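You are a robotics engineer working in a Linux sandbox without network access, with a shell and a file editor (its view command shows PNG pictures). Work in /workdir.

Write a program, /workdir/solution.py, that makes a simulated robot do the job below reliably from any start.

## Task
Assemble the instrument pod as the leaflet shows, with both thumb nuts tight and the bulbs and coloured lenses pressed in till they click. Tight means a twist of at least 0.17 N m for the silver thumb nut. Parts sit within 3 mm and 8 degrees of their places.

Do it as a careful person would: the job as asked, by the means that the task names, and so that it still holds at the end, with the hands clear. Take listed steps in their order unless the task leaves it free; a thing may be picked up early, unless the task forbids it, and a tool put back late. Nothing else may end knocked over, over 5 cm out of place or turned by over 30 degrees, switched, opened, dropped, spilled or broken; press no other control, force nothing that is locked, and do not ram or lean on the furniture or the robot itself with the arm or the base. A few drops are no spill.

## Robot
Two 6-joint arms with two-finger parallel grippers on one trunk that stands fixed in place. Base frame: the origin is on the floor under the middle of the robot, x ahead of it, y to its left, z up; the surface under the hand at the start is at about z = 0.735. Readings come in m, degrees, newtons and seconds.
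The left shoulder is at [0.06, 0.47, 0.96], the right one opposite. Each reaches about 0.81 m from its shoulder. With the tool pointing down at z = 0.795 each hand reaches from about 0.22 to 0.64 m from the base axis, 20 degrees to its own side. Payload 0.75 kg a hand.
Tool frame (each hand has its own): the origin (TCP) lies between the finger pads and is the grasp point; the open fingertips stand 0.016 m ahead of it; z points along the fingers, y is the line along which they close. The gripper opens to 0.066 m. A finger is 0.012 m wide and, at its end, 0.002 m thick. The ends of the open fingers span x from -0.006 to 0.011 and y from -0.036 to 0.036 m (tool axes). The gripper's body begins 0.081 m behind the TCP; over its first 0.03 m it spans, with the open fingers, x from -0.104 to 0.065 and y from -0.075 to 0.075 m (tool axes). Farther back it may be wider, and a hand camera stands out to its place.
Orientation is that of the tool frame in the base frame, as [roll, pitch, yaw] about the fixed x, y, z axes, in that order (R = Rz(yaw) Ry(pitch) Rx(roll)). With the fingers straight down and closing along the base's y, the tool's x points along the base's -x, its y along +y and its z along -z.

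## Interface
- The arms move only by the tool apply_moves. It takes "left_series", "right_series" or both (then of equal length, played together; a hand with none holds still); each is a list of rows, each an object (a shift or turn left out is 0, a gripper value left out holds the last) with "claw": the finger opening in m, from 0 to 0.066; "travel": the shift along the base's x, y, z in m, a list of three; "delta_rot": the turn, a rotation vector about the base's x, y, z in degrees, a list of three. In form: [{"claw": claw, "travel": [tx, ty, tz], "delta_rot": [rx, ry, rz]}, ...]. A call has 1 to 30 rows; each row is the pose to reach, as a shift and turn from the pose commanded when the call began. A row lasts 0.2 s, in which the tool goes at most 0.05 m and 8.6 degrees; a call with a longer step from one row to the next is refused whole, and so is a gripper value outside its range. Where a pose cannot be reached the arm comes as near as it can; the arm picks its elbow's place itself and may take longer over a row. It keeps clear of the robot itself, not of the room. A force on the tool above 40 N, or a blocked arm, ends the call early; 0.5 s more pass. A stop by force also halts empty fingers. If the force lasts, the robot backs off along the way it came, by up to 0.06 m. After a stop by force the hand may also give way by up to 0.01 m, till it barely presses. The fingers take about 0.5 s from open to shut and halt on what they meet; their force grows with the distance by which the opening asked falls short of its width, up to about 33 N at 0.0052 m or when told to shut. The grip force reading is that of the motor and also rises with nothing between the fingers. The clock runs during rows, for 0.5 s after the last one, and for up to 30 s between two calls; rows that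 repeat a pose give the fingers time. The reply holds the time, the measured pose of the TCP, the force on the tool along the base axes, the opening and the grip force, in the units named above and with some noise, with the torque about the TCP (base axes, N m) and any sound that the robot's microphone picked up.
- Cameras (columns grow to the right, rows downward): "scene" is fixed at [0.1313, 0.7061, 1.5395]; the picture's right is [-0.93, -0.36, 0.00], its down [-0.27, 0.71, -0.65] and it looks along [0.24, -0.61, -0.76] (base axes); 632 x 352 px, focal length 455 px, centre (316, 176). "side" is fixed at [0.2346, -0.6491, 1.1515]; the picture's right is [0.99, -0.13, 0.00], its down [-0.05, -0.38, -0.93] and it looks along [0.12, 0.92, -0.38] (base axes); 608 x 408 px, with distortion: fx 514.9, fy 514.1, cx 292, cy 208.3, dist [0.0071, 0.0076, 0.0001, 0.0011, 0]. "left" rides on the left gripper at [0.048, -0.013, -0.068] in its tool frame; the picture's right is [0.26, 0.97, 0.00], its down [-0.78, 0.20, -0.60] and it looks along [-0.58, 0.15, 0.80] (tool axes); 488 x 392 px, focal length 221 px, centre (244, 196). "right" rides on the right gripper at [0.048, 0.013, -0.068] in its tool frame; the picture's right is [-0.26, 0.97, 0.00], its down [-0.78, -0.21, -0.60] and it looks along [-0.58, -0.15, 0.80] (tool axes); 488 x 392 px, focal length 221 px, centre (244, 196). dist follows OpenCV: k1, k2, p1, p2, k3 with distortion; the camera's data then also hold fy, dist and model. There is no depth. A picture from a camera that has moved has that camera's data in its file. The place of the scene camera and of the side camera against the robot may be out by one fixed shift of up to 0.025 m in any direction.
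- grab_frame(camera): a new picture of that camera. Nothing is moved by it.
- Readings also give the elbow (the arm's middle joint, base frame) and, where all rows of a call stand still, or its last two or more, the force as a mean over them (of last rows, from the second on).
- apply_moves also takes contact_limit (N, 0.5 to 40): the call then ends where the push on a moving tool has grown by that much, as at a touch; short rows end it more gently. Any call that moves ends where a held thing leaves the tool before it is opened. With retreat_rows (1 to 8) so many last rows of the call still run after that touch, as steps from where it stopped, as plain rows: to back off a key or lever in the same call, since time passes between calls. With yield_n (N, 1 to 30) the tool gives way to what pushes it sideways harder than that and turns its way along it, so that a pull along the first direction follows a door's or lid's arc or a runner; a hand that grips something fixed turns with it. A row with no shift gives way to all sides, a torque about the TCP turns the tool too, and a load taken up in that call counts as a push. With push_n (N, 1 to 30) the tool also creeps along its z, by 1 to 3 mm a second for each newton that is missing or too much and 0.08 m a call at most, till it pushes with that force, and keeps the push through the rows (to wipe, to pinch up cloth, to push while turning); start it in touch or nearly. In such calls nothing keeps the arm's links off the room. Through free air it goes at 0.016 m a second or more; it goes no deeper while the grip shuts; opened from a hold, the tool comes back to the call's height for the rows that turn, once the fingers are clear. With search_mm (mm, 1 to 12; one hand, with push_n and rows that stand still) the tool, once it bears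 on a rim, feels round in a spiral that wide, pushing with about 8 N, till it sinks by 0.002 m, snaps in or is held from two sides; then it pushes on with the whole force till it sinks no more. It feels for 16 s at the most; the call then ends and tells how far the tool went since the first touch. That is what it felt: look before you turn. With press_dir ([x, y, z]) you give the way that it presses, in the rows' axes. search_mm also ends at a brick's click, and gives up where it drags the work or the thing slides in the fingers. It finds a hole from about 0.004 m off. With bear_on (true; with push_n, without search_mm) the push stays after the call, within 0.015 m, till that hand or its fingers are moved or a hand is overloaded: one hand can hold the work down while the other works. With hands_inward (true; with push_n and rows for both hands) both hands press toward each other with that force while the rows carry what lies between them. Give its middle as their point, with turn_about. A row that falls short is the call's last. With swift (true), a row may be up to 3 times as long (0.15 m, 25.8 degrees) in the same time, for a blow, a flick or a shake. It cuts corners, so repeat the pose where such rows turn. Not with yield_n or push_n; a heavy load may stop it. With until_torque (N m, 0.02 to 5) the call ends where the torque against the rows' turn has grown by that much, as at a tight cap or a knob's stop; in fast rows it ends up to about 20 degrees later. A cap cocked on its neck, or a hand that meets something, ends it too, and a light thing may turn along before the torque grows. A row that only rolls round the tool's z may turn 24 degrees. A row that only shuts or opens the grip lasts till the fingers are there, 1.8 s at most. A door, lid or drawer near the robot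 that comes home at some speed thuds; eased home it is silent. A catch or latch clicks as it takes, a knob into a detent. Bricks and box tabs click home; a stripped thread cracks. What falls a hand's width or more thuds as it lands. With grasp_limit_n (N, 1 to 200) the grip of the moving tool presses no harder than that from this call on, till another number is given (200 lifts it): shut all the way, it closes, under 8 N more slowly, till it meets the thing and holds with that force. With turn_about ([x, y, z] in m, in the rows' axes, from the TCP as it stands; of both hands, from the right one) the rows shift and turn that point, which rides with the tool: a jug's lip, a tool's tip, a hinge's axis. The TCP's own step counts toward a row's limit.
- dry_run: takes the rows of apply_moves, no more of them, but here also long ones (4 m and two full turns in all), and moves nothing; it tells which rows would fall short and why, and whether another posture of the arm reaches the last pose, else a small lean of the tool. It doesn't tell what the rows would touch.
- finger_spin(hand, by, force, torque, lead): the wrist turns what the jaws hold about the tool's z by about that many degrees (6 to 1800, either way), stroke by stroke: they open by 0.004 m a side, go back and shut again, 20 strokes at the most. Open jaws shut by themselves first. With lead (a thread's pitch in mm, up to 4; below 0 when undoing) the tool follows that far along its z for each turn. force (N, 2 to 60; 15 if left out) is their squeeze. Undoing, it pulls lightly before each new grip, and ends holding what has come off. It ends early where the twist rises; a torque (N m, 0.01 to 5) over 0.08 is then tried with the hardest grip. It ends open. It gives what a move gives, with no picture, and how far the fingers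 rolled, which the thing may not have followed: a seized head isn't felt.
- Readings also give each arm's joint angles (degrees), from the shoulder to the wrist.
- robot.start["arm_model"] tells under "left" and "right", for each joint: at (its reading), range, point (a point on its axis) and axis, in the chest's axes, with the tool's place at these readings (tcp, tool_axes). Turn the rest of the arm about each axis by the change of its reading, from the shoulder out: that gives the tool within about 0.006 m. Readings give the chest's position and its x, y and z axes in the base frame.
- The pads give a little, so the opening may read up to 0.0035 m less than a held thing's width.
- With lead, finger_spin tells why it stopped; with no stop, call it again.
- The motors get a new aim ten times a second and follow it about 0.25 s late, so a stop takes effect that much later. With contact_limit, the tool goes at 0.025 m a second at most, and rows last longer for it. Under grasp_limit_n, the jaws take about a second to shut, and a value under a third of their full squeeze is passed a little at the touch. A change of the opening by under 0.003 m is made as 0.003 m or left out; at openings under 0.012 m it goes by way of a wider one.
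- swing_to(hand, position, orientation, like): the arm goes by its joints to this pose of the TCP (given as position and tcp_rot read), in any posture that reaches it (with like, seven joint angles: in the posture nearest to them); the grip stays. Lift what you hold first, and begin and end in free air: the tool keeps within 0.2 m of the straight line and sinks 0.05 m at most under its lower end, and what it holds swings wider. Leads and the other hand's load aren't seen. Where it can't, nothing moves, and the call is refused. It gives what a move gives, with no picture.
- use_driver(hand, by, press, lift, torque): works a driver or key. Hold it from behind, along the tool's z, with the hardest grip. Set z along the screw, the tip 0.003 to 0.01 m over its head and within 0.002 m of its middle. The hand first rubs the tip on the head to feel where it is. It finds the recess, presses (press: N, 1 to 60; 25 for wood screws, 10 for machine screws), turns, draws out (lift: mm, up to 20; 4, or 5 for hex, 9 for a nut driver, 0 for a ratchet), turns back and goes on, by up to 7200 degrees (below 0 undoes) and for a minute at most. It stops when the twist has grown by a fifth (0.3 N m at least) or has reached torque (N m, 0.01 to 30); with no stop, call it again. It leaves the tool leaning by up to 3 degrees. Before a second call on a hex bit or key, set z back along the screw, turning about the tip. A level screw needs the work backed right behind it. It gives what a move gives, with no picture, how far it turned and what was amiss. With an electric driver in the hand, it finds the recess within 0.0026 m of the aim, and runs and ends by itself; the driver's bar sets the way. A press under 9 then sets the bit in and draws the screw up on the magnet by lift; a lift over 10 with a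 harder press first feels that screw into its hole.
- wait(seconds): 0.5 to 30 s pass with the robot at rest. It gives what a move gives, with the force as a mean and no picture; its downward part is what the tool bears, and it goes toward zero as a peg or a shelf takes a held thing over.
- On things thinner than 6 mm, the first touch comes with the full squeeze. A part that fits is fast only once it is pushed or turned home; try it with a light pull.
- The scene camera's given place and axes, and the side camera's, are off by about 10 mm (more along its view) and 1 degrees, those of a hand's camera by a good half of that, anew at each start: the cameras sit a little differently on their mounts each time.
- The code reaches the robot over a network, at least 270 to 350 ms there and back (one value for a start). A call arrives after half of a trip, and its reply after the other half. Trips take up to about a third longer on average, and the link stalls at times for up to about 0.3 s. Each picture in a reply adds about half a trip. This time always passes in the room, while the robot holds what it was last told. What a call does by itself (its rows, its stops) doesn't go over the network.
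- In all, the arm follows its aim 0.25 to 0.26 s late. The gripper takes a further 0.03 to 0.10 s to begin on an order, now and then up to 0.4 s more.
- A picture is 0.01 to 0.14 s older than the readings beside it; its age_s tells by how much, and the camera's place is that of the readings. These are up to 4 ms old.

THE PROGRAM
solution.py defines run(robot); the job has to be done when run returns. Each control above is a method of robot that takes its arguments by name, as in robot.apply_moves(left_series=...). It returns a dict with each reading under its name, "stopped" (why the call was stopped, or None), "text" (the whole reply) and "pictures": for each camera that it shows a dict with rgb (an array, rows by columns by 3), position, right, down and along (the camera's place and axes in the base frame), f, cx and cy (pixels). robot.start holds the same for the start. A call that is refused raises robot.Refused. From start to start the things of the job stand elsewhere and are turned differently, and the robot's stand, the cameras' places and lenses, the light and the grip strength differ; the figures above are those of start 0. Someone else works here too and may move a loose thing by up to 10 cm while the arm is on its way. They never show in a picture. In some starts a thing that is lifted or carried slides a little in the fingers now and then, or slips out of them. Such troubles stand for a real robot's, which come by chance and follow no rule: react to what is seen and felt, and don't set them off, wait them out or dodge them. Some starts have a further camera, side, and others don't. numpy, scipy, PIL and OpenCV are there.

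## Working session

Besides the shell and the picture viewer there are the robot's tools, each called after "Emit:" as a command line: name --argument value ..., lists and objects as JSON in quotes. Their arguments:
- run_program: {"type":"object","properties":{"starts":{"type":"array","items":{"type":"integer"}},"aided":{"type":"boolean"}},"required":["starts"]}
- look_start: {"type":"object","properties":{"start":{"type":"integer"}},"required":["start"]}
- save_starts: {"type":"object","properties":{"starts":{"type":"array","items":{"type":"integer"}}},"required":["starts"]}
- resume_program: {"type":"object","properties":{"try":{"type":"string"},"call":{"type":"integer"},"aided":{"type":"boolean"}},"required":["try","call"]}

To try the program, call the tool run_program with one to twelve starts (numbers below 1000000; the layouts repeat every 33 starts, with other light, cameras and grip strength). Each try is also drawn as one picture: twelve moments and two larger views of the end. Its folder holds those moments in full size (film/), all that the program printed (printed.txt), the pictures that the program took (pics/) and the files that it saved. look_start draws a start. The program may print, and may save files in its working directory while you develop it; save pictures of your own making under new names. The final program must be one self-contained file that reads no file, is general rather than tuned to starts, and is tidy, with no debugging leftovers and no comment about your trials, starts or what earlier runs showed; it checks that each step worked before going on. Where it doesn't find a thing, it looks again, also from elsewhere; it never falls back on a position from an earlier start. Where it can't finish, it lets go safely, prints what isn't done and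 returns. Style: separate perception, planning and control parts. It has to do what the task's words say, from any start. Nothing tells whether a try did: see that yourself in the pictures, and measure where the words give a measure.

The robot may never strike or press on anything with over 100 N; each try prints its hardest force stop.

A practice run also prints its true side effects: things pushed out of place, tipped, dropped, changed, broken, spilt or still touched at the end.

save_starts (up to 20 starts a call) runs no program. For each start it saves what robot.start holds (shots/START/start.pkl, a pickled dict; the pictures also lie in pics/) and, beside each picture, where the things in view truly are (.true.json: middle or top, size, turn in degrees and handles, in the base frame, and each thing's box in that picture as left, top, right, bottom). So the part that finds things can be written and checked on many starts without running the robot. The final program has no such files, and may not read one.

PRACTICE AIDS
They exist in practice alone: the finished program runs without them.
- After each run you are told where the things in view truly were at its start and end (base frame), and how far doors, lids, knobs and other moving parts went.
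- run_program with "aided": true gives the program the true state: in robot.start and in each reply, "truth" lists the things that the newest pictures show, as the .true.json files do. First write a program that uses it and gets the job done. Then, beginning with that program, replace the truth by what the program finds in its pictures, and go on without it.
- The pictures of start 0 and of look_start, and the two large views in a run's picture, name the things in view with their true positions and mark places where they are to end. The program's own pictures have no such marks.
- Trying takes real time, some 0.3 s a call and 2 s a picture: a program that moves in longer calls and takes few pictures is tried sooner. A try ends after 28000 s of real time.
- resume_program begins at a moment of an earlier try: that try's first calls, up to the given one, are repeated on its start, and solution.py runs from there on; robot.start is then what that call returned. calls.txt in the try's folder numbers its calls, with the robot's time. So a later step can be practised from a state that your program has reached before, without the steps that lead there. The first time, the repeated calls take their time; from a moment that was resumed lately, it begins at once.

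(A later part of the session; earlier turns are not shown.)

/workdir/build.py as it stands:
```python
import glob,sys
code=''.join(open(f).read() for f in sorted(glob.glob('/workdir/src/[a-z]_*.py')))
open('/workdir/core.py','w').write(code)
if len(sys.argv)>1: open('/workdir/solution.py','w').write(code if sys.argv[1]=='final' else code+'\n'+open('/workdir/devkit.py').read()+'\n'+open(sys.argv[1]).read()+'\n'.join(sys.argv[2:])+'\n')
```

```bash
cd /workdir; cat src/f_planning.py
```

```text
# ======================================================================================
# Planning: room for the hand
# ======================================================================================

HAND_BODY = [box_corners((-28, 34), (-76, 76), (-112, -70)), box_corners((20, 66), (-28, 28), (-92, -60)),
             box_corners((-106, -20), (-24, 24), (-152, -98)), box_corners((-36, 36), (-36, 36), (-235, -110))]
BODY_FACES = [faces(corners) for corners in HAND_BODY]
FINGER_FACES = faces(FINGER_HULL * MM)
HAND_BALLS = np.array([(3, 35, 10, 8), (3, -35, 10, 8), (3, 42, -30, 24), (3, -42, -30, 24), (3, 45, -90, 34),
                       (3, -45, -90, 34), (45, 0, -78, 36), (-78, 0, -125, 34), (0, 0, -140, 40), (0, 0, -190, 40)]) * MM
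STAND_EDGE = np.array([0.17, 0.833])
ARM_GAP = 0.02


def wall(outline, bottom, top):
    """Points (m) on an upright wall that follows an outline (mm)."""
    return np.vstack([np.c_[outline[0], np.full(len(outline[0]), z)] for z in np.arange(top, bottom, -9.0)]) * MM


def lattice(x, y, z, step):
    return np.array(list(itertools.product(*(np.arange(a, b + 1, step) for a, b in (x, y, z))))) * MM


def fixed_obstacles():
    """The racks, the board's edge, and the room taken by the leaflet and the things at the table's ends."""
    leaflet = lattice((0, 0), (-330, 330), (20, 280), 22)
    leaflet[:, 0] = 0.215 + 0.5 * leaflet[:, 2]
    racks = [wall(rounded_box(x, y, *RACK_HALF, 1, 3), 2, 10) for x, y, _ in RACKS]
    return np.vstack([*racks, wall(rounded_box(*BOARD, 1, 3), -1, 0), leaflet,
                      lattice((60, 330), (440, 530), (40, 130), 30), lattice((200, 350), (-510, -420), (20, 110), 30)])


FIXED_OBSTACLES = fixed_obstacles()


def clearance(poses, opening, obstacles):
    """Least distance of the fingers and of the hand's body from the obstacles or the floor, for each pose."""
    poses = np.asarray(poses).reshape(-1, 4, 4)
    result = np.zeros((2, len(poses)))
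    middles = poses[:, :3, 3] - 0.1 * poses[:, :3, 2]
    near = np.all((obstacles > middles.min(0) - 0.17) & (obstacles < middles.max(0) + 0.17), 1)
    points = np.c_[obstacles[near], np.ones(near.sum())].astype(np.float32).T
    for k, T in enumerate(poses):
        local = inv(T).astype(np.float32) @ points
        local = local[:, (abs(local[0] + 0.02) < 0.11) & (abs(local[1]) < 0.1) & (abs(local[2] + 0.1) < 0.14)]
        body = min((F @ local).max(0).min(initial=1) for F in BODY_FACES)
        local[1] = abs(local[1]) - opening / 2
        fingers = (FINGER_FACES @ local).max(0).min(initial=1)
        for row, (room, corners) in enumerate(((fingers, finger_corners(opening)), (body, HAND_BODY))):
            corners = carry(T, np.vstack(corners))
            result[row, k] = min(room, (corners[:, 2] - floor_height(corners)).min())
    return result


def arm_balls(hand, q):
    """The middles of balls round the hand and the forearm, in the robot's frame."""
    frames = joint_frames(hand, q)
    elbow, wrist, tool = frames[2][..., None, :3, 3], frames[3][..., None, :3, 3], frames[-1]
    return np.concatenate([HAND_BALLS[:, :3] @ np.swapaxes(tool[..., :3, :3], -1, -2) + tool[..., None, :3, 3],
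                           wrist + (elbow - wrist) * np.linspace(0.2, 1, 5)[:, None]], -2)


def arms_apart(balls, others):
    """For each posture of one arm, its least distance from the other arm in any of its postures."""
    radii = np.r_[HAND_BALLS[:, 3], [0.05] * 5]
    distances = cdist(balls.reshape(-1, 3), others.reshape(-1, 3)) - np.resize(radii, others.size // 3)
    return (distances.min(1).reshape(balls.shape[:-1]) - radii).min(-1)


def body_room(hand, q):
    """Distance of the hand from the robot's stand and from the arm's own base, beyond what the robot demands."""
    points = arm_balls(hand, q)[..., :len(HAND_BALLS), :]
    beyond = points[..., ::2] - STAND_EDGE
    stand = np.linalg.norm(np.maximum(beyond, 0), axis=-1) + np.minimum(beyond.max(-1), 0) - 12 * MM
    around = points - shoulder(hand)
    around[..., 2] = np.maximum(around[..., 2] - 0.05, 0)
    return (np.minimum(stand, np.linalg.norm(around, axis=-1) - 0.112) - HAND_BALLS[:, 3]).min(-1)


def strain(calibration, q):
    """How awkward postures are: near a limit, the straight elbow or wrist, or the robot. Inf if impossible."""
    margin = np.minimum(q - JOINT_LIMITS[:, 0], JOINT_LIMITS[:, 1] - q).min(-1)
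    stretch, bend, room = q[..., 2], abs(calibration.wrist_bend(q)), body_room(calibration.hand, q)
    cost = (ramp(margin, 25 * DEG, 4 * DEG) ** 2 + 3 * ramp(stretch, 55 * DEG, 22 * DEG) ** 2
            + 3 * ramp(bend, 35 * DEG, 10 * DEG) ** 2 + 2 * ramp(room, 0.025, 0) ** 2)
    return np.where((margin > 4 * DEG) & (stretch > 22 * DEG) & (bend > 10 * DEG) & (room > 0), cost, np.inf)


def postures(calibration, poses, lift=0.0):
    """For each pose the easier of the arm's two postures, and its strain there and on a lift from there."""
    options = []
    for bend in (1, -1):
        q = [calibration.joints(shift(h * Z) @ poses, bend) for h in sorted({0.0, lift})]
        steady = abs(q[-1] - q[0]).max(-1) < 45 * DEG
        cost = np.max([strain(calibration, p) for p in q], 0) + 0.3 * ramp(abs(q[0][..., 3]), 60 * DEG, 170 * DEG)
        options.append((q[0], np.where(steady, cost, np.inf)))
    (q_a, cost_a), (q_b, cost_b) = options
    return np.where((cost_a <= cost_b)[..., None], q_a, q_b), np.minimum(cost_a, cost_b)


def heading_to(calibration, point):
    d = point - calibration.shoulder()
    return np.arctan2(d[1], d[0])


def viewpoints(calibration, start, target, distance, yaw, tilt, opening, load):
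    """Postures, the best first, in which the camera sees the target clear of the fingers.

    The yaw is counted from the arm's own heading to the target.
    """
    yaws, tilts = (a.ravel() * DEG for a in np.meshgrid(np.arange(-40, 41, 10), np.arange(-30, 31, 5)))
    spot = carry(calibration.mount(), distance * unit(np.array([0, -0.36, 1])))
    poses = tool_pose(target, heading_to(calibration, target) + yaw + yaws, tilt + tilts) @ shift(-spot)
    poses = shift(np.maximum(SAFE_HEIGHT - lowest(poses, opening, load), 0)[:, None] * Z) @ poses
    q, cost = postures(calibration, poses)
    cost = 0.3 * cost + (yaws / (25 * DEG)) ** 2 + (tilts / (15 * DEG)) ** 2 + 0.2 * np.nan_to_num(abs(q - start).max(1))
    order = np.argsort(cost)[:25]
    return q[order[np.isfinite(cost[order])]]


def lowest(poses, opening, load):
    """Height of the lowest point of the hand and its load (corners in the tool frame)."""
    corners = np.vstack([*finger_corners(opening), *HAND_BODY, load])
    return (poses[..., 2, :3] @ corners.T).min(-1) + poses[..., 2, 3]


def overhead(pose, opening, load):
    """The pose straight above the given one at which the hand and its load pass over everything."""
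    return shift(max(SAFE_HEIGHT - lowest(pose, opening, load), 0) * Z) @ pose


def with_crossings(stops):
    """Adds two stops wherever the wrist passes through straight, between which only the wrist bends."""
    result = stops[:1]
    for a, b in zip(stops, stops[1:]):
        if a[4] * b[4] < 0:
            middle = a + (b - a) * a[4] / (a[4] - b[4])
            result += [middle + np.sign(q[4]) * 4 * DEG * np.eye(6)[4] for q in (a, b)]
        result.append(b)
    return result


def route(calibration, start, goal, opening, load, other_arm):
    """Joint waypoints between which the hand and its load stay in free air; None if there are none."""
    floor = min(SAFE_HEIGHT, *lowest(calibration.tool(np.array([start, goal])), opening, load)) - 4 * MM
    for retreat in (0, 0.15, 0.3, 0.6, 1):
        ends = [q + retreat * (TUCKED - q) * (0, 1, 1, 0, 0, 0) for q in (start, goal)]
        stops = [start, *ends, goal] if retreat else [start, goal]
        stops = with_crossings(stops) if len(load) else stops
        path = np.vstack([np.linspace(a, b, 2 + int(abs(b - a).max() / (6 * DEG))) for a, b in zip(stops, stops[1:])])
        poses, room = calibration.tool(path), body_room(calibration.hand, path)
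        apart = arms_apart(arm_balls(calibration.hand, path), other_arm)
        if (lowest(poses, opening, load).min() >= floor and room.min() >= min(room[0], 0)
                and apart.min() >= min(apart[0], ARM_GAP) and clearance(poses, opening, TALL_OBSTACLES).min() > 0.012):
            return stops[1:]
    return None


# ======================================================================================
# Planning: which hand takes a part how, and where it is set down on the way if need be
# ======================================================================================

FINGERTIPS = np.array([3.6, 0, 15.6]) * MM
SAFE_HEIGHT = 0.068
TUCKED = np.array([0, -15, 110, 0, 0, 0]) * DEG
TALL_OBSTACLES = FIXED_OBSTACLES[FIXED_OBSTACLES[:, 2] > 0.015]
SPINS = turn(2, np.arange(0, 360, 15) * DEG)
APPROACH = 0.07


@dataclass
class Handling:
    """The ways to hold a kind of part, their costs where it is fitted, and how it can rest on a level top."""
    grips: np.ndarray
    fitting: np.ndarray
    width: float
    rests: list
    weight: float


def grip_at(point, bite, azimuth=0, pitch=0, offset=FINGERTIPS[0]):
    """The tool's pose in a part's frame when the fingertips reach past a point by the bite (mm, degrees)."""
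    fingertips = np.array([offset, 0, FINGERTIPS[2] - bite * MM])
    return tool_pose(np.array(point) * MM, azimuth * DEG, pitch * DEG) @ shift(-fingertips)


def handling(point, bite, width, rests, weight, azimuths, pitches, steepest):
    """At the pod the camera should look down on the part, which it does at a negative pitch."""
    azimuth, pitch = (a.ravel() for a in np.meshgrid(azimuths, pitches))
    fitting = np.where(abs(pitch) <= steepest, 0.3 * ((pitch + 15) / 45) ** 2 + 2 * ramp(pitch, 0, 30), np.inf)
    return Handling(grip_at(point, bite, azimuth, pitch), fitting, width * MM, rests, weight)


def peg_handling(kind):
    return handling((0, 0, 13.5), 2, 2 * kind.radius / MM, [kind.lying], 0.05, [0], np.arange(-150, 151, 7.5), 55)


def gauge_handling(kind, bite, weight):
    return handling((0, 0, 26), bite, 2 * kind.radius / MM, [np.eye(4)], weight, np.arange(0, 360, 15),
                    np.arange(-45, 46, 15), 45)


HANDLING = {
    **{kind: peg_handling(kind) for kind in (BULB, *LENSES.values())},
    GAUGES[0]: gauge_handling(GAUGES[0], 7, 1.0),
    GAUGES[1]: gauge_handling(GAUGES[1], 11, 0.5),
    NUT: handling((0, 0, 8), 3.5, 24.5, [np.eye(4), NUT.lying], 0.3, [0], np.arange(-180, 180, 7.5), 45),
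    FASCIA: handling((*BAR[:2], 25), 3, 2 * BAR[3], [np.eye(4)], 1.0, [0, 180], np.arange(-45, 46, 7.5), 45),
}


def pod_skin():
    studs = [wall(circle(x, y, r, 8), bottom, top) for x, y in STUDS for r, bottom, top in ((3, 30, 50), (6, 5, 30))]
    rings = [wall(circle(0, y, outer - 1, 50), 11, 11.7) for y, _, outer in GAUGE_RINGS]
    sockets = [wall(circle(x, y, 7, 14), 10, SOCKET_TOP) for x, y in SOCKETS]
    rim = [wall(rounded_box(0, 0, 43 - d, 112 - d, 27 - d, 3), bottom, POD_RIM) for d, bottom in ((0, 2), (3, 17))]
    return np.vstack([*studs, *rings, *sockets, *rim, lattice((-36, 36), (-100, 100), (3, 3), 6)])


POD_SKIN = pod_skin()


def obstacles_for(scene, part):
    """Points on everything but the given part."""
    return np.vstack([FIXED_OBSTACLES, carry(scene.pod, POD_SKIN),
                      *(carry(p.pose, p.kind.skin) for p in scene.parts if p is not part)])


def roomy_opening(tool, width, obstacles, lift=APPROACH):
    """The opening with which the hand best comes down to a pose and leaves it, and the cost of the tightness."""
    poses = shift(np.outer((0, 0.15, 0.4, 1), lift * Z)) @ tool
    best = (np.inf, None)
    for spare, cost in ((12 * MM, 0), (8 * MM, 0.3), (5 * MM, 1.2)):
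        opening = min(width + spare, MAX_OPENING)
        if cost < best[0]:
            fingers, body = clearance(poses, opening, obstacles).min(1)
            if fingers > 0.2 * MM and body > 3 * MM:
                best = min(best, (cost + 2 * ramp(fingers, 1.2 * MM, 0) + ramp(body, 10 * MM, 0), opening))
    return best


class Sites:
    """The costs of having each hand, with each grip, at some poses of a part."""

    def __init__(self, calibrations, kind, poses, obstacles):
        self.width, self.obstacles, self.poses = HANDLING[kind].width, obstacles, poses
        self.spun = poses[:, None] @ (SPINS[:1] if kind.keyed else SPINS)
        self.tools = self.spun[:, None] @ HANDLING[kind].grips[None, :, None]
        roll, tilt = abs(self.tools[..., 2, 1]), np.arccos(np.clip(-self.tools[..., 2, 2], -1, 1))
        usable = (roll < max(0.1, roll.min() + 0.01)) & (tilt < 61 * DEG)
        self.costs = np.full((len(calibrations), *usable.shape), np.inf)
        for cost, calibration in zip(self.costs, calibrations):
            cost[usable] = postures(calibration, self.tools[usable], APPROACH)[1] + 0.4 * tilt[usable] ** 2
        self.openings = {}

    def best(self):
        """Costs by hand, pose and grip."""
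        return self.costs.min(-1)

    def confirm(self, hand, pose, grip):
        """Adds the cost of tightness to the best spin; says whether that had been done already."""
        key = (pose, grip, self.costs[hand, pose, grip].argmin())
        if key in self.openings:
            return True
        cost, self.openings[key] = roomy_opening(self.tools[key], self.width, self.obstacles)
        self.costs[(slice(None), *key)] += cost
        return False

    def choice(self, hand, pose, grip):
        """The part's pose, spun to suit the grip, and the opening."""
        spin = self.costs[hand, pose, grip].argmin()
        return self.spun[pose, spin], self.openings[pose, grip, spin]


def resting_places(kind, obstacles):
    """Poses in which a part can be set down in the open."""
    low = cKDTree(obstacles[obstacles[:, 2] > TABLE_Z][:, :2])
    spots = lattice((-100, 140), (-260, 260), (0, 0), 30)
    poses = np.array([level(p, yaw) @ rest for rest in HANDLING[kind].rests for p in spots
                      for yaw in np.arange(0, 360, 30) * DEG])
    footprint = kind.skin[::max(1, len(kind.skin) // 150)]
    points = footprint @ np.swapaxes(poses[:, :3, :3], 1, 2) + poses[:, None, :3, 3]
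    room = low.query(points[..., :2], distance_upper_bound=0.05)[0].min(1)
    return poses[room > 0.012], ramp(room[room > 0.012], 0.03, 0.012)


@dataclass
class Transfer:
    """One carry of a part: the hand and the grip by index, the part's poses and the openings at both ends."""
    hand: int
    grip: int
    start: np.ndarray
    opening: float
    goal: np.ndarray
    release: float
    final: bool
    cost: float


def plan_transfer(calibrations, kind, pose, seat, obstacles, bias=0.0, held=False):
    """The first carry of the cheapest chain that brings a part to its seat, with up to two stops on the way.

    bias adds to the cost of the first hand and grip; for a part that is held already it is their whole cost.
    """
    stop_cost, grips = 1.5, HANDLING[kind].grips
    start, finish = (Sites(calibrations, kind, T[None], obstacles) for T in (pose, seat))
    rests = None
    while True:
        values, stops = [finish.best()[:, 0] + HANDLING[kind].fitting], []
        for _ in range(2 if rests else 0):
            resting = rests.best()
            onward = (resting + values[-1][:, None]).transpose(1, 0, 2).reshape(len(rests.poses), -1)
            via = resting + (onward.min(1) + crowding + stop_cost)[:, None]
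            stops.append((via.argmin(1), onward.argmin(1)))
            values.append(via.min(1))
        total = (0 if held else start.best()[:, 0]) + bias + np.array(values)
        legs, hand, grip = np.unravel_index(total.argmin(), total.shape)
        if total.min() > stop_cost + 1 and rests is None:
            places, crowding = resting_places(kind, obstacles)
            rests = Sites(calibrations, kind, places, obstacles)
            continue
        if not np.isfinite(total.min()):
            raise Failed(f"no way was found to bring the {kind.name} to its place")
        chain, holder = [(start, hand, 0, grip)], (hand, grip)
        for place_for, holder_for in reversed(stops[:legs]):
            place = place_for[holder]
            chain.append((rests, holder[0], place, holder[1]))
            holder = divmod(holder_for[place], len(grips))
            chain.append((rests, holder[0], place, holder[1]))
        chain.append((finish, holder[0], 0, holder[1]))
        if all([sites.confirm(*key) for sites, *key in chain[held:]]):
            first = (pose, None) if held else start.choice(*chain[0][1:])
            return Transfer(hand, grip, *first, *chain[1][0].choice(*chain[1][1:]), legs == 0, total.min())


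# ======================================================================================
# Planning: one hand turns a nut while the other holds the pod down
# ======================================================================================

STROKE = 160 * DEG
TURNING_GRIP = grip_at((0, 0, 10), 3.5, offset=0)
TURNING_OPENING = 0.036
BRACE_SPOTS = np.array([(x * side, y, COVER) for side in (1, -1)
                        for x, y in ((22, 92), (30, 78), (35, 20), (30, -30), (31, -53), (28, -75), (22, -92))]) * MM


@dataclass
class Teamwork:
    """The hand that turns a nut, by index, with its pose at the start of a stroke, and the other hand's pose."""
    hand: int
    tool: np.ndarray
    brace: np.ndarray
    cost: float


def stroke_postures(calibration, nut):
    """Joint angles from the start of a stroke to its end."""
    q = calibration.joints(level(nut, 0) @ TURNING_GRIP, 1)
    return np.array([np.r_[q[:5], roll] for roll in np.linspace(-STROKE, STROKE, 13)])


def plan_brace(calibration, pod, nut, other_arm, obstacles):
    """The cost and the best pose of shut fingers that press on the fascia, far from the nut and the other arm."""
    spots, yaws, tilts = np.meshgrid(np.arange(len(BRACE_SPOTS)), np.arange(-90, 91, 15), np.arange(-45, 46, 15))
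    spots, yaws, tilts = carry(pod, BRACE_SPOTS[spots.ravel()]), yaws.ravel() * DEG, tilts.ravel() * DEG
    poses = tool_pose(spots, heading_to(calibration, pod[:3, 3]) + yaws, tilts) @ shift(-FINGERTIPS)
    tips = (poses[:, 2, :3] @ finger_corners(0)[0].T).min(1) + poses[:, 2, 3]
    poses = shift((COVER * MM - tips)[:, None] * Z) @ poses
    q, cost = postures(calibration, poses, 0.035)
    lever = np.linalg.norm(spots - nut, axis=1)
    usable = np.flatnonzero(np.isfinite(cost) & (lever > 0.05))
    if len(usable):
        apart = arms_apart(arm_balls(calibration.hand, q[usable]), other_arm)
        cost = (cost + 3 * ramp(lever, 0.17, 0.05) + 0.5 * tilts ** 2 + 0.1 * yaws ** 2)[usable]
        cost += np.where(apart > ARM_GAP + 5 * MM, 3 * ramp(apart, 0.06, ARM_GAP) ** 2, np.inf)
        raised = obstacles[obstacles[:, 2] > (COVER + 2) * MM]
        for k in np.argsort(cost)[:min(40, np.isfinite(cost).sum())]:
            pose = poses[usable[k]]
            if clearance(pose, 0, raised)[0, 0] > 3 * MM and clearance(pose, 0, obstacles)[1, 0] > 8 * MM:
                return cost[k], pose
    return np.inf, None


def plan_teamwork(calibrations, pod, nut, obstacles):
    """The best way for the two hands to tighten the nut at a place, or None."""
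    options = []
    for hand, (worker, helper) in enumerate((calibrations, calibrations[::-1])):
        q = stroke_postures(worker, nut)
        cost = strain(worker, q[1:-1]).max()
        if np.isfinite(cost) and clearance(worker.tool(q), TURNING_OPENING, TALL_OBSTACLES).min() > 0.01:
            more, brace = plan_brace(helper, pod, nut, arm_balls(worker.hand, q), obstacles)
            if brace is not None:
                options.append(Teamwork(hand, worker.tool(q[0]), brace, cost + more))
    return min(options, key=lambda option: option.cost, default=None)
```

```bash
cd /workdir; python3 build.py x4.py "SKIPS={4:(0,1,2,3,4),12:(0,1,2,3,4),16:(0,1,2,3,4)}"; tail -3 solution.py; cat devkit.py; cat m5.py
```

```text
    log('END cpu %.0f'%time.process_time(),'fitted',len(job.scene.fitted()));save()
import os;START=int(os.getcwd().split('start')[-1]);RESUME=None;SKIP=();SKIPS={};TRIES=3
SKIPS={4:(0,1,2,3,4),12:(0,1,2,3,4),16:(0,1,2,3,4)}
import pickle,time,traceback,re,sys
np.set_printoptions(precision=2,suppress=True,linewidth=190)
U6=np.repeat([MM,DEG],3)
L=open('log.txt','w');CALLS=[];VIEWS=[];FITS=[];NOW=[0.]
_print=print
def log(*a): _print('[%d %.0fs]'%(len(CALLS),NOW[0]),*a,file=L,flush=True)
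def extra(r): return [l for l in r['text'].split('\n') if l and not re.match(r'(t:|left_|right_|chest|\w+ joints allow)',l)]
class Spy:
    "wraps the robot: remembers the truth and logs the calls"
    def __init__(s,robot):
        s.robot=robot;s.start=robot.start;s.Refused=robot.Refused;s.things={};s.last=[];s.note(robot.start)
    def note(s,r):
        for t in r.get('truth') or []:
            key=[k for k,o in s.things.items() if o['name']==t['name'] and (('bulb' not in t['name'] and 'nut' not in t['name']) or np.linalg.norm(np.subtract(o['centre'],t['centre']))<.008)]
            s.things[key[0] if key else len(s.things)]=t
        s.last=r.get('truth') or s.last
    def __getattr__(s,k):
        def f(**kw):
            try: r=getattr(s.robot,k)(**kw)
            except s.Refused as e: log('REFUSED',k,e);raise
            s.note(r);CALLS.append((k,kw,{a:b for a,b in r.items() if a not in('pictures',)}));NOW[0]=r.get('t',NOW[0])
            if k!='grab_frame':
                x=[l for l in extra(r) if not re.match(r'(Done|Moved|stops so far|The arm (went|swung))',l)]
                if x or r['stopped']: log('   >',k,r['stopped'],' | '.join(x)[:300])
            return r
        return f
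    def world(s):
        b=[t for t in s.things.values() if 'board' in t['name']][0]
        return inv(level([*b['centre'][:2],.745],(b['yaw']+90)*DEG)@shift([-.02,0,0]))
    def find(s,name,last=False):
        W=s.world();return [(carry(W,t['centre']),t.get('yaw',0)*DEG+yaw_of(W),t) for t in (s.last if last else s.things.values()) if name in t['name']]
def pack(v,**kw): return dict(rgb=cv2.imencode('.jpg',np.clip(v.rgb*.8,0,255).astype(np.uint8),[cv2.IMWRITE_JPEG_QUALITY,98,cv2.IMWRITE_JPEG_SAMPLING_FACTOR,cv2.IMWRITE_JPEG_SAMPLING_FACTOR_444])[1],pose=v.pose.copy(),hidden=None if v.hidden is None else np.packbits(v.hidden),**kw)
_look=Arm.look
def look(arm):
    v=_look(arm);VIEWS.append(pack(v,h=arm.hand,q=arm.q,tool=arm.pose,opening=arm.opening,call=len(CALLS),by=sys._getframe(1).f_code.co_name+'<'+sys._getframe(2).f_code.co_name,held=arm.held and (arm.held.kind.name,arm.held.pose),marks=[],truth=CALLS[-1][2].get('truth')));return v
Arm.look=look
def mark(points,n=-1): VIEWS[n]['marks'].append(points)
def dump(**kw): pickle.dump(dict(V=VIEWS,calls=CALLS,**kw),open('V.pkl','wb'))
def kind_of(n): return BULB if 'bulb' in n else NUT if 'nut' in n else FASCIA if 'fascia' in n else GAUGES[0] if 'speed' in n else GAUGES[1] if 'fuel' in n else LENSES[n.split()[0]] if 'lens' in n else None
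from dv import *
import time,truth,sys
t0=time.time()
def scene_of(s):
    th=truth.things(s)
    b=[t for t in th if 'board' in t['name']][0];W=inv(level([*b['centre'][:2],.745],(b['yaw']+90)*DEG)@shift([-.02,0,0]))
    cals=[]
    for h in SIDE:
        c=Calibration(h,np.eye(4),W);cals.append(c)
    sc=Scene()
    for t in th:
        n=t['name'];K=BULB if 'bulb' in n else NUT if 'nut' in n else FASCIA if 'fascia' in n else GAUGES[0] if 'speed' in n else GAUGES[1] if 'fuel' in n else LENSES[n.split()[0]] if 'lens' in n else None
        if not K: continue
        yaw=t['yaw']*DEG+yaw_of(W)+(90*DEG if K.keyed else 180*DEG if 'lens' in n else 0)
        sc.parts.append(Part(K,level(carry(W,t['centre']),yaw)@turn(1,t['tilt']*DEG*(not K.keyed))@shift(-K.middle)))
    return sc,cals
def seats():
    return [(BULB,shift([x*MM,y*MM,.0045])) for x,y in SOCKETS]+[(k,shift([0,r[0]*MM,.003])) for k,r in zip(GAUGES,GAUGE_RINGS)]+[(FASCIA,shift([0,0,.018]))]+[(NUT,shift([0,y*MM,.0412])) for x,y in STUDS]+[(LENSES[c],shift([x*MM,-.008,.04])) for c,(x,_) in COLLARS.items()]
if __name__=='__main__':
  for s in map(int,sys.argv[1:]):
    sc,cals=scene_of(s);out=[];t0=time.time()
    for K,seat in seats():
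        p=[p for p in sc.parts if p.kind is K and p.seat is None][0];o=K.name[:4]+':'
        for leg in range(4):
            try: tr=plan_transfer(cals,K,p.pose,seat,obstacles_for(sc,p))
            except Failed: o+='FAIL';break
            o+='LR'[tr.hand]+'%.0f/%.0f(%.1f)'%(*[np.arccos(np.clip(-(T@HANDLING[K].grips[tr.grip])[2,2],-1,1))/DEG*np.sign(-(T@HANDLING[K].grips[tr.grip])[2,0]+1e-6) for T in(tr.start,tr.goal)],tr.cost);p.pose=tr.goal
            if tr.final: break
        p.seat=seat;p.pose=seat;out.append(o)
    print(s,'%.0fs'%(time.time()-t0),*out,flush=True)
```

Emit:
run_program --starts '[4,12,16,6,19]' --aided true

```text
start 4: the program ran to its end; ended at 1781 s after 1057 calls; force stops 0; side effects: none; picture: runs/018_start4/film.png
truly, at the start (base frame, m): black pod back middle [0.415, 0.02, 0.77], turned -90.0 degrees; speedometer middle [0.506, 0.218, 0.762], turned -89.0 degrees; fuel gauge middle [0.606, 0.202, 0.752], turned 0.0 degrees; teal pod fascia middle [0.532, 0.02, 0.759], turned -90.0 degrees; small panel bulb middle [0.247, 0.16, 0.741], turned 33.0 degrees; small panel bulb middle [0.352, 0.173, 0.751], turned -92.0 degrees; small panel bulb middle [0.323, 0.296, 0.751], turned 55.0 degrees; silver thumb nut middle [0.529, -0.166, 0.751], turned -11.0 degrees; silver thumb nut middle [0.517, -0.237, 0.751], turned -32.0 degrees; green warning lens middle [0.312, -0.145, 0.751], turned 179.0 degrees; blue warning lens middle [0.356, -0.308, 0.741], turned -123.0 degrees; red warning lens middle [0.365, -0.163, 0.751], turned -117.0 degrees; pod parts board middle [0.435, 0.02, 0.745], turned -90.0 degrees
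truly, at the end (base frame, m): black pod back middle [0.41, 0.036, 0.77], turned -89.0 degrees; speedometer middle [0.506, 0.218, 0.762], turned -89.0 degrees; fuel gauge middle [0.606, 0.202, 0.752], turned 0.0 degrees; teal pod fascia middle [0.411, 0.035, 0.778], turned -89.0 degrees; small panel bulb middle [0.247, 0.16, 0.741], turned 33.0 degrees; small panel bulb middle [0.352, 0.173, 0.751], turned -92.0 degrees; small panel bulb middle [0.324, 0.297, 0.751], turned 56.0 degrees; silver thumb nut middle [0.409, 0.131, 0.789], turned -15.0 degrees; silver thumb nut middle [0.412, -0.059, 0.789], turned -94.0 degrees; green warning lens middle [0.492, -0.241, 0.752], turned 176.0 degrees; blue warning lens middle [0.345, -0.118, 0.752], turned -112.0 degrees; red warning lens middle [0.366, -0.163, 0.751], turned -118.0 degrees; yellow patch lead middle [0.564, -0.465, 0.737]; orange work shirt middle [0.639, 0.545, 0.781], its own corners (two of the hem, then the upper outer ends) [[0.599, 0.585, 0.737], [0.533, 0.51, 0.737], [0.655, 0.485, 0.736], [0.563, 0.651, 0.736]], the middle of its top edge [0.64, 0.547, 0.737], 12% lying open

start 12: the program ran to its end; ended at 1257 s after 717 calls; force stops 0; side effects: none; picture: runs/018_start12/film.png
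truly, at the start (base frame, m): black pod back middle [0.363, 0.017, 0.77], turned -88.0 degrees; speedometer middle [0.308, 0.368, 0.752], turned 174.0 degrees; fuel gauge middle [0.513, 0.228, 0.762], turned -3.0 degrees; teal pod fascia middle [0.48, 0.021, 0.759], turned -88.0 degrees; small panel bulb middle [0.251, 0.306, 0.751], turned 59.0 degrees; small panel bulb middle [0.277, 0.146, 0.751], turned 42.0 degrees; small panel bulb middle [0.243, 0.068, 0.751], turned -107.0 degrees; silver thumb nut middle [0.397, -0.158, 0.751], turned 119.0 degrees; silver thumb nut middle [0.502, -0.187, 0.751], turned -23.0 degrees; green warning lens middle [0.417, -0.263, 0.751], turned -67.0 degrees; blue warning lens middle [0.313, -0.138, 0.751], turned -75.0 degrees; red warning lens middle [0.485, -0.118, 0.751], turned -103.0 degrees; pod parts board middle [0.383, 0.018, 0.745], turned -88.0 degrees; yellow patch lead middle [0.514, -0.465, 0.737]; yellow plug middle [0.609, -0.429, 0.741], turned -90.0 degrees; yellow plug middle [0.609, -0.501, 0.741], turned -90.0 degrees
truly, at the end (base frame, m): black pod back middle [0.358, 0.012, 0.77], turned -93.0 degrees; speedometer middle [0.308, 0.368, 0.752], turned 174.0 degrees; fuel gauge middle [0.513, 0.229, 0.762], turned -3.0 degrees; teal pod fascia middle [0.359, 0.012, 0.778], turned -93.0 degrees; small panel bulb middle [0.251, 0.306, 0.751], turned 59.0 degrees; small panel bulb middle [0.277, 0.146, 0.751], turned 43.0 degrees; small panel bulb middle [0.243, 0.068, 0.751], turned -107.0 degrees; silver thumb nut middle [0.363, 0.107, 0.789], turned 106.0 degrees; silver thumb nut middle [0.354, -0.083, 0.789], turned 86.0 degrees; green warning lens middle [0.383, 0.003, 0.794], turned -78.0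 degrees; blue warning lens middle [0.424, -0.239, 0.751], turned -67.0 degrees; red warning lens middle [0.333, 0.006, 0.794], turned -62.0 degrees; yellow patch lead middle [0.514, -0.465, 0.737]; orange work shirt middle [0.589, 0.545, 0.781], its own corners (two of the hem, then the upper outer ends) [[0.549, 0.585, 0.737], [0.483, 0.51, 0.737], [0.605, 0.485, 0.736], [0.513, 0.651, 0.736]], the middle of its top edge [0.59, 0.547, 0.737], 12% lying open; red patch lead middle [0.514, -0.595, 0.737]; yellow plug middle [0.609, -0.429, 0.741], turned -90.0 degrees

start 16: the program ran to its end; ended at 1587 s after 967 calls; force stops 0; side effects: none; picture: runs/018_start16/film.png
truly, at the start (base frame, m): black pod back middle [0.42, 0.015, 0.77], turned -92.0 degrees; speedometer middle [0.46, 0.296, 0.762], turned -9.0 degrees; fuel gauge middle [0.574, 0.235, 0.762], turned -128.0 degrees; teal pod fascia middle [0.537, 0.011, 0.759], turned -92.0 degrees; small panel bulb middle [0.336, 0.367, 0.741], turned 100.0 degrees; small panel bulb middle [0.311, 0.295, 0.751], turned 53.0 degrees; small panel bulb middle [0.309, 0.192, 0.751], turned 81.0 degrees; silver thumb nut middle [0.377, -0.132, 0.751], turned -138.0 degrees; silver thumb nut middle [0.567, -0.232, 0.751], turned -31.0 degrees; green warning lens middle [0.462, -0.297, 0.741], turned -122.0 degrees; blue warning lens middle [0.384, -0.282, 0.751], turned -93.0 degrees; red warning lens middle [0.44, -0.153, 0.751], turned 70.0 degrees; pod parts board middle [0.44, 0.014, 0.745], turned -92.0 degrees
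truly, at the end (base frame, m): black pod back middle [0.417, -0.006, 0.77], turned -93.0 degrees; speedometer middle [0.46, 0.296, 0.762], turned -9.0 degrees; fuel gauge middle [0.574, 0.235, 0.762], turned -128.0 degrees; teal pod fascia middle [0.417, -0.006, 0.778], turned -93.0 degrees; small panel bulb middle [0.336, 0.367, 0.741], turned 100.0 degrees; small panel bulb middle [0.311, 0.295, 0.751], turned 53.0 degrees; small panel bulb middle [0.309, 0.192, 0.751], turned 81.0 degrees; silver thumb nut middle [0.423, 0.089, 0.789], turned -153.0 degrees; silver thumb nut middle [0.412, -0.101, 0.789], turned -83.0 degrees; green warning lens middle [0.462, -0.297, 0.741], turned -122.0 degrees; blue warning lens middle [0.417, -0.014, 0.794], turned 177.0 degrees; red warning lens middle [0.392, -0.013, 0.796], turned -77.0 degrees; yellow patch lead middle [0.564, -0.465, 0.737]; red patch lead middle [0.564, -0.595, 0.737]; orange work shirt middle [0.639, 0.545, 0.781], its own corners (two of the hem, then the upper outer ends) [[0.599, 0.585, 0.737], [0.533, 0.51, 0.737], [0.655, 0.485, 0.736], [0.563, 0.651, 0.736]], the middle of its top edge [0.64, 0.547, 0.737], 12% lying open

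start 6: the program ran to its end; ended at 2658 s after 1541 calls; force stops 0; side effects: none; picture: runs/018_start6/film.png
truly, at the start (base frame, m): black pod back middle [0.357, -0.016, 0.77], turned -88.0 degrees; speedometer middle [0.351, 0.278, 0.762], turned 24.0 degrees; fuel gauge middle [0.511, 0.22, 0.762], turned -172.0 degrees; teal pod fascia middle [0.474, -0.013, 0.759], turned -88.0 degrees; small panel bulb middle [0.254, 0.052, 0.751], turned -118.0 degrees; small panel bulb middle [0.26, 0.002, 0.751], turned -128.0 degrees; small panel bulb middle [0.236, 0.23, 0.751], turned -134.0 degrees; silver thumb nut middle [0.418, -0.192, 0.751], turned -88.0 degrees; silver thumb nut middle [0.526, -0.281, 0.751], turned 59.0 degrees; green warning lens middle [0.388, -0.357, 0.741], turned 75.0 degrees; blue warning lens middle [0.243, -0.278, 0.751], turned -141.0 degrees; red warning lens middle [0.399, -0.154, 0.751], turned 166.0 degrees; pod parts board middle [0.377, -0.016, 0.745], turned -88.0 degrees; yellow patch lead middle [0.514, -0.515, 0.737]; yellow plug middle [0.609, -0.479, 0.741], turned -90.0 degrees; pod leaflet middle [0.703, -0.019, 0.868], turned -84.0 degrees
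truly, at the end (base frame, m): black pod back middle [0.36, 0.039, 0.77], turned -97.0 degrees; speedometer middle [0.367, 0.084, 0.766], turned -96.0 degrees; fuel gauge middle [0.356, -0.014, 0.766], turned -95.0 degrees; teal pod fascia middle [0.36, 0.039, 0.778], turned -97.0 degrees; small panel bulb middle [0.359, 0.031, 0.763], turned 83.0 degrees; small panel bulb middle [0.384, 0.028, 0.763], turned 158.0 degrees; small panel bulb middle [0.334, 0.034, 0.763], turned 68.0 degrees; silver thumb nut middle [0.371, 0.133, 0.789], turned 178.0 degrees; silver thumb nut middle [0.349, -0.056, 0.789], turned 91.0 degrees; green warning lens middle [0.384, 0.028, 0.794], turned -83.0 degrees; blue warning lens middle [0.359, 0.031, 0.794], turned -54.0 degrees; red warning lens middle [0.334, 0.034, 0.794], turned -80.0 degrees; yellow patch lead middle [0.514, -0.515, 0.737]; orange work shirt middle [0.589, 0.495, 0.781], its own corners (two of the hem, then the upper outer ends) [[0.549, 0.535, 0.737], [0.483, 0.46, 0.737], [0.605, 0.435, 0.736], [0.513, 0.601, 0.736]], the middle of its top edge [0.59, 0.497, 0.737], 12% lying open; red patch lead middle [0.514, -0.645, 0.737]; yellow plug middle [0.609, -0.479, 0.741], turned -90.0 degrees

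start 19: the program ran to its end; ended at 1713 s after 943 calls; force stops 0; side effects: none; picture: runs/018_start19/film.png
truly, at the start (base frame, m): black pod back middle [0.41, -0.034, 0.77], turned -87.0 degrees; speedometer middle [0.442, 0.133, 0.762], turned -3.0 degrees; fuel gauge middle [0.47, 0.235, 0.762], turned 122.0 degrees; teal pod fascia middle [0.527, -0.028, 0.759], turned -87.0 degrees; small panel bulb middle [0.307, 0.164, 0.751], turned -5.0 degrees; small panel bulb middle [0.331, 0.0, 0.751], turned -173.0 degrees; small panel bulb middle [0.319, 0.117, 0.751], turned -14.0 degrees; silver thumb nut middle [0.547, -0.208, 0.751], turned -145.0 degrees; silver thumb nut middle [0.515, -0.294, 0.751], turned -55.0 degrees; green warning lens middle [0.446, -0.319, 0.751], turned -113.0 degrees; blue warning lens middle [0.3, -0.243, 0.751], turned 165.0 degrees; red warning lens middle [0.48, -0.164, 0.751], turned 106.0 degrees; pod parts board middle [0.43, -0.033, 0.745], turned -87.0 degrees; pod leaflet middle [0.751, -0.049, 0.868], turned -102.0 degrees
truly, at the end (base frame, m): black pod back middle [0.402, -0.024, 0.77], turned -79.0 degrees; speedometer middle [0.395, 0.02, 0.766], turned -79.0 degrees; fuel gauge middle [0.413, -0.077, 0.766], turned -80.0 degrees; teal pod fascia middle [0.402, -0.024, 0.778], turned -79.0 degrees; small panel bulb middle [0.386, 0.212, 0.751], turned -147.0 degrees; small panel bulb middle [0.428, -0.028, 0.763], turned -169.0 degrees; small panel bulb middle [0.403, -0.032, 0.763], turned 176.0 degrees; silver thumb nut middle [0.384, 0.069, 0.789], turned -122.0 degrees; silver thumb nut middle [0.419, -0.118, 0.79], turned 120.0 degrees; green warning lens middle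 [0.428, -0.027, 0.794], turned -78.0 degrees; blue warning lens middle [0.403, -0.032, 0.794], turned 171.0 degrees; red warning lens middle [0.379, -0.036, 0.794], turned -78.0 degrees; yellow patch lead middle [0.564, -0.565, 0.737]; orange work shirt middle [0.639, 0.445, 0.781], its own corners (two of the hem, then the upper outer ends) [[0.599, 0.485, 0.737], [0.533, 0.411, 0.737], [0.655, 0.385, 0.736], [0.563, 0.552, 0.736]], the middle of its top edge [0.64, 0.447, 0.737], 12% lying open
```

```bash
cd /workdir; grep -h "NUT\|TEAM\|brace\|heard" runs/018_start4/log.txt | cut -c1-170 | head -90
```

```text
[140 222s] TEAM (0, '0.2', '[22 -94 38]')
[152 245s]   brace [22.4 -94.6 40.4] [-1 -1 7]
[154 247s]   NUT start q -159.9 z 57.8 tz -0.03 w 24.3 g 9 [2 -3 -0] | yaw 67 z 50 pod 0 [0 -2]
[157 257s]   NUT light 0 True q 159.4 z 57.0 tz 0.09 w 24.3 g 9 [-3 2 -0] | yaw 108 z 49 pod 1 [-2 -2]
[163 274s]   NUT light 1 True q 159.7 z 57.0 tz 0.10 w 24.1 g 8 [1 -1 0] | yaw 148 z 48 pod 1 [-2 -2]
[169 292s]   NUT light 2 True q 159.5 z 57.3 tz 0.12 w 24.1 g 8 [-2 1 0] | yaw -171 z 47 pod 0 [-1 -2]
[175 310s]   NUT light 3 True q 159.6 z 57.4 tz 0.14 w 23.9 g 8 [-3 2 1] | yaw -130 z 46 pod 0 [-2 -2]
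[181 327s]   NUT light 4 True q 159.6 z 57.5 tz 0.08 w 24.1 g 8 [-3 2 1] | yaw -86 z 45 pod 0 [-2 -2]
[187 345s]   NUT light 5 True q 159.4 z 57.6 tz 0.09 w 24.1 g 8 [2 -2 0] | yaw -44 z 44 pod 0 [-1 -2]
[193 363s]   NUT light 6 False q 150.1 z 58.2 tz 0.02 w 0.0 g 5 [3 -2 -0] | yaw 74 z 44 pod 4 [-10 -1]
[200 383s]   NUT light 7 True q 159.6 z 57.9 tz 0.06 w 0.2 g 0 [-1 -0 -0] | yaw 74 z 44 pod 6 [-7 -35]
[205 394s]   NUT grip 12 q -99.7 z 58.1 tz 0.07 w 0.2 g 0 [3 -2 0] | yaw 74 z 44 pod 6 [-7 -36]
[210 402s]   NUT grip 18 q -100.5 z 58.6 tz 0.07 w 0.0 g 1 [-2 0 1] | yaw 74 z 44 pod 6 [-7 -36]
[216 415s]   NUT until 0.15 True q -100.3 z 58.6 tz 0.04 w 0.0 g 26 [0 0 0] | yaw 74 z 44 pod 6 [-7 -36]
[222 428s]   NUT until 0.25 True q -100.2 z 58.3 tz 0.08 w 0.0 g 25 [-3 3 0] | yaw 74 z 44 pod 6 [-7 -36]
[228 440s]   NUT until 0.35 True q -99.8 z 58.1 tz 0.06 w 0.0 g 26 [-1 -1 -0] | yaw 74 z 44 pod 6 [-7 -36]
[234 453s]   NUT until 0.50 True q -99.7 z 58.1 tz 0.03 w 0.0 g 26 [-1 2 1] | yaw 74 z 44 pod 6 [-7 -36]
[239 460s]   NUT full q -120.5 z 58.2 tz 0.12 w 0.0 g 26 [-3 2 1] | yaw 74 z 44 pod 6 [-7 -36]
[241 462s]   NUT full q -81.1 z 58.4 tz 0.13 w 0.0 g 26 [-3 2 0] | yaw 74 z 44 pod 6 [-7 -36]
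[243 465s]   NUT full q -41.5 z 58.4 tz 0.03 w 0.0 g 26 [-2 1 0] | yaw 74 z 44 pod 6 [-7 -36]
[245 468s]   NUT waited q -41.4 z 58.4 tz 0.03 w 0.0 g 26 [-1 1 -1] | yaw 74 z 44 pod 6 [-7 -36]
[287 529s] TEAM (1, '0.2', '[6 56 38]')
[297 547s]   brace [5.8 55.7 39.6] [1 -2 6]
[299 549s]   NUT start q -160.0 z 58.1 tz 0.06 w 24.1 g 7 [-1 -2 -1] | yaw 15 z 50 pod 6 [-7 -37]
[302 560s]   NUT light 0 True q 159.5 z 57.0 tz 0.10 w 24.1 g 7 [2 2 -1] | yaw 55 z 49 pod 6 [-7 -36]
[308 577s]   NUT light 1 True q 159.3 z 56.8 tz 0.08 w 23.9 g 9 [-4 -2 -0] | yaw 97 z 48 pod 5 [-8 -36]
[314 595s]   NUT light 2 True q 159.3 z 56.9 tz 0.09 w 23.9 g 8 [1 2 -1] | yaw 140 z 47 pod 5 [-8 -36]
[320 612s]   NUT light 3 True q 159.2 z 56.7 tz 0.10 w 24.1 g 8 [1 1 -0] | yaw -179 z 46 pod 6 [-7 -36]
[326 630s]   NUT light 4 True q 159.3 z 57.1 tz 0.11 w 24.1 g 9 [-1 -1 -1] | yaw -138 z 45 pod 6 [-7 -36]
[332 648s]   NUT light 5 True q 159.3 z 56.9 tz 0.12 w 24.1 g 6 [-2 1 -0] | yaw -98 z 45 pod 6 [-7 -36]
[338 666s]   NUT light 6 True q 159.3 z 57.4 tz 0.15 w 24.3 g 5 [-1 -1 0] | yaw -5 z 44 pod 6 [-7 -37]
[343 677s]   NUT light 7 False q -81.6 z 58.4 tz -0.02 w 8.0 g 1 [2 3 0] | yaw -5 z 44 pod 5 [-8 -33]
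[353 691s]   NUT single 3 q -144.4 z 58.2 tz 0.08 w 0.0 g 26 [-2 -1 1] | yaw -6 z 44 pod -1 [-15 -48]
[360 700s]   NUT single 12 q -144.3 z 53.4 tz 0.08 w 0.0 g 26 [-2 0 4] | yaw -6 z 44 pod -1 [-15 -48]
[368 712s]   NUT single 20 q -144.5 z 53.3 tz 0.12 w 0.0 g 26 [1 3 14] | yaw -5 z 44 pod -1 [-19 -35]
[376 724s]   NUT single 27 q -144.5 z 53.2 tz 0.20 w 0.0 g 26 [-3 -2 21] | yaw -5 z 44 pod -2 [-24 -22]
```

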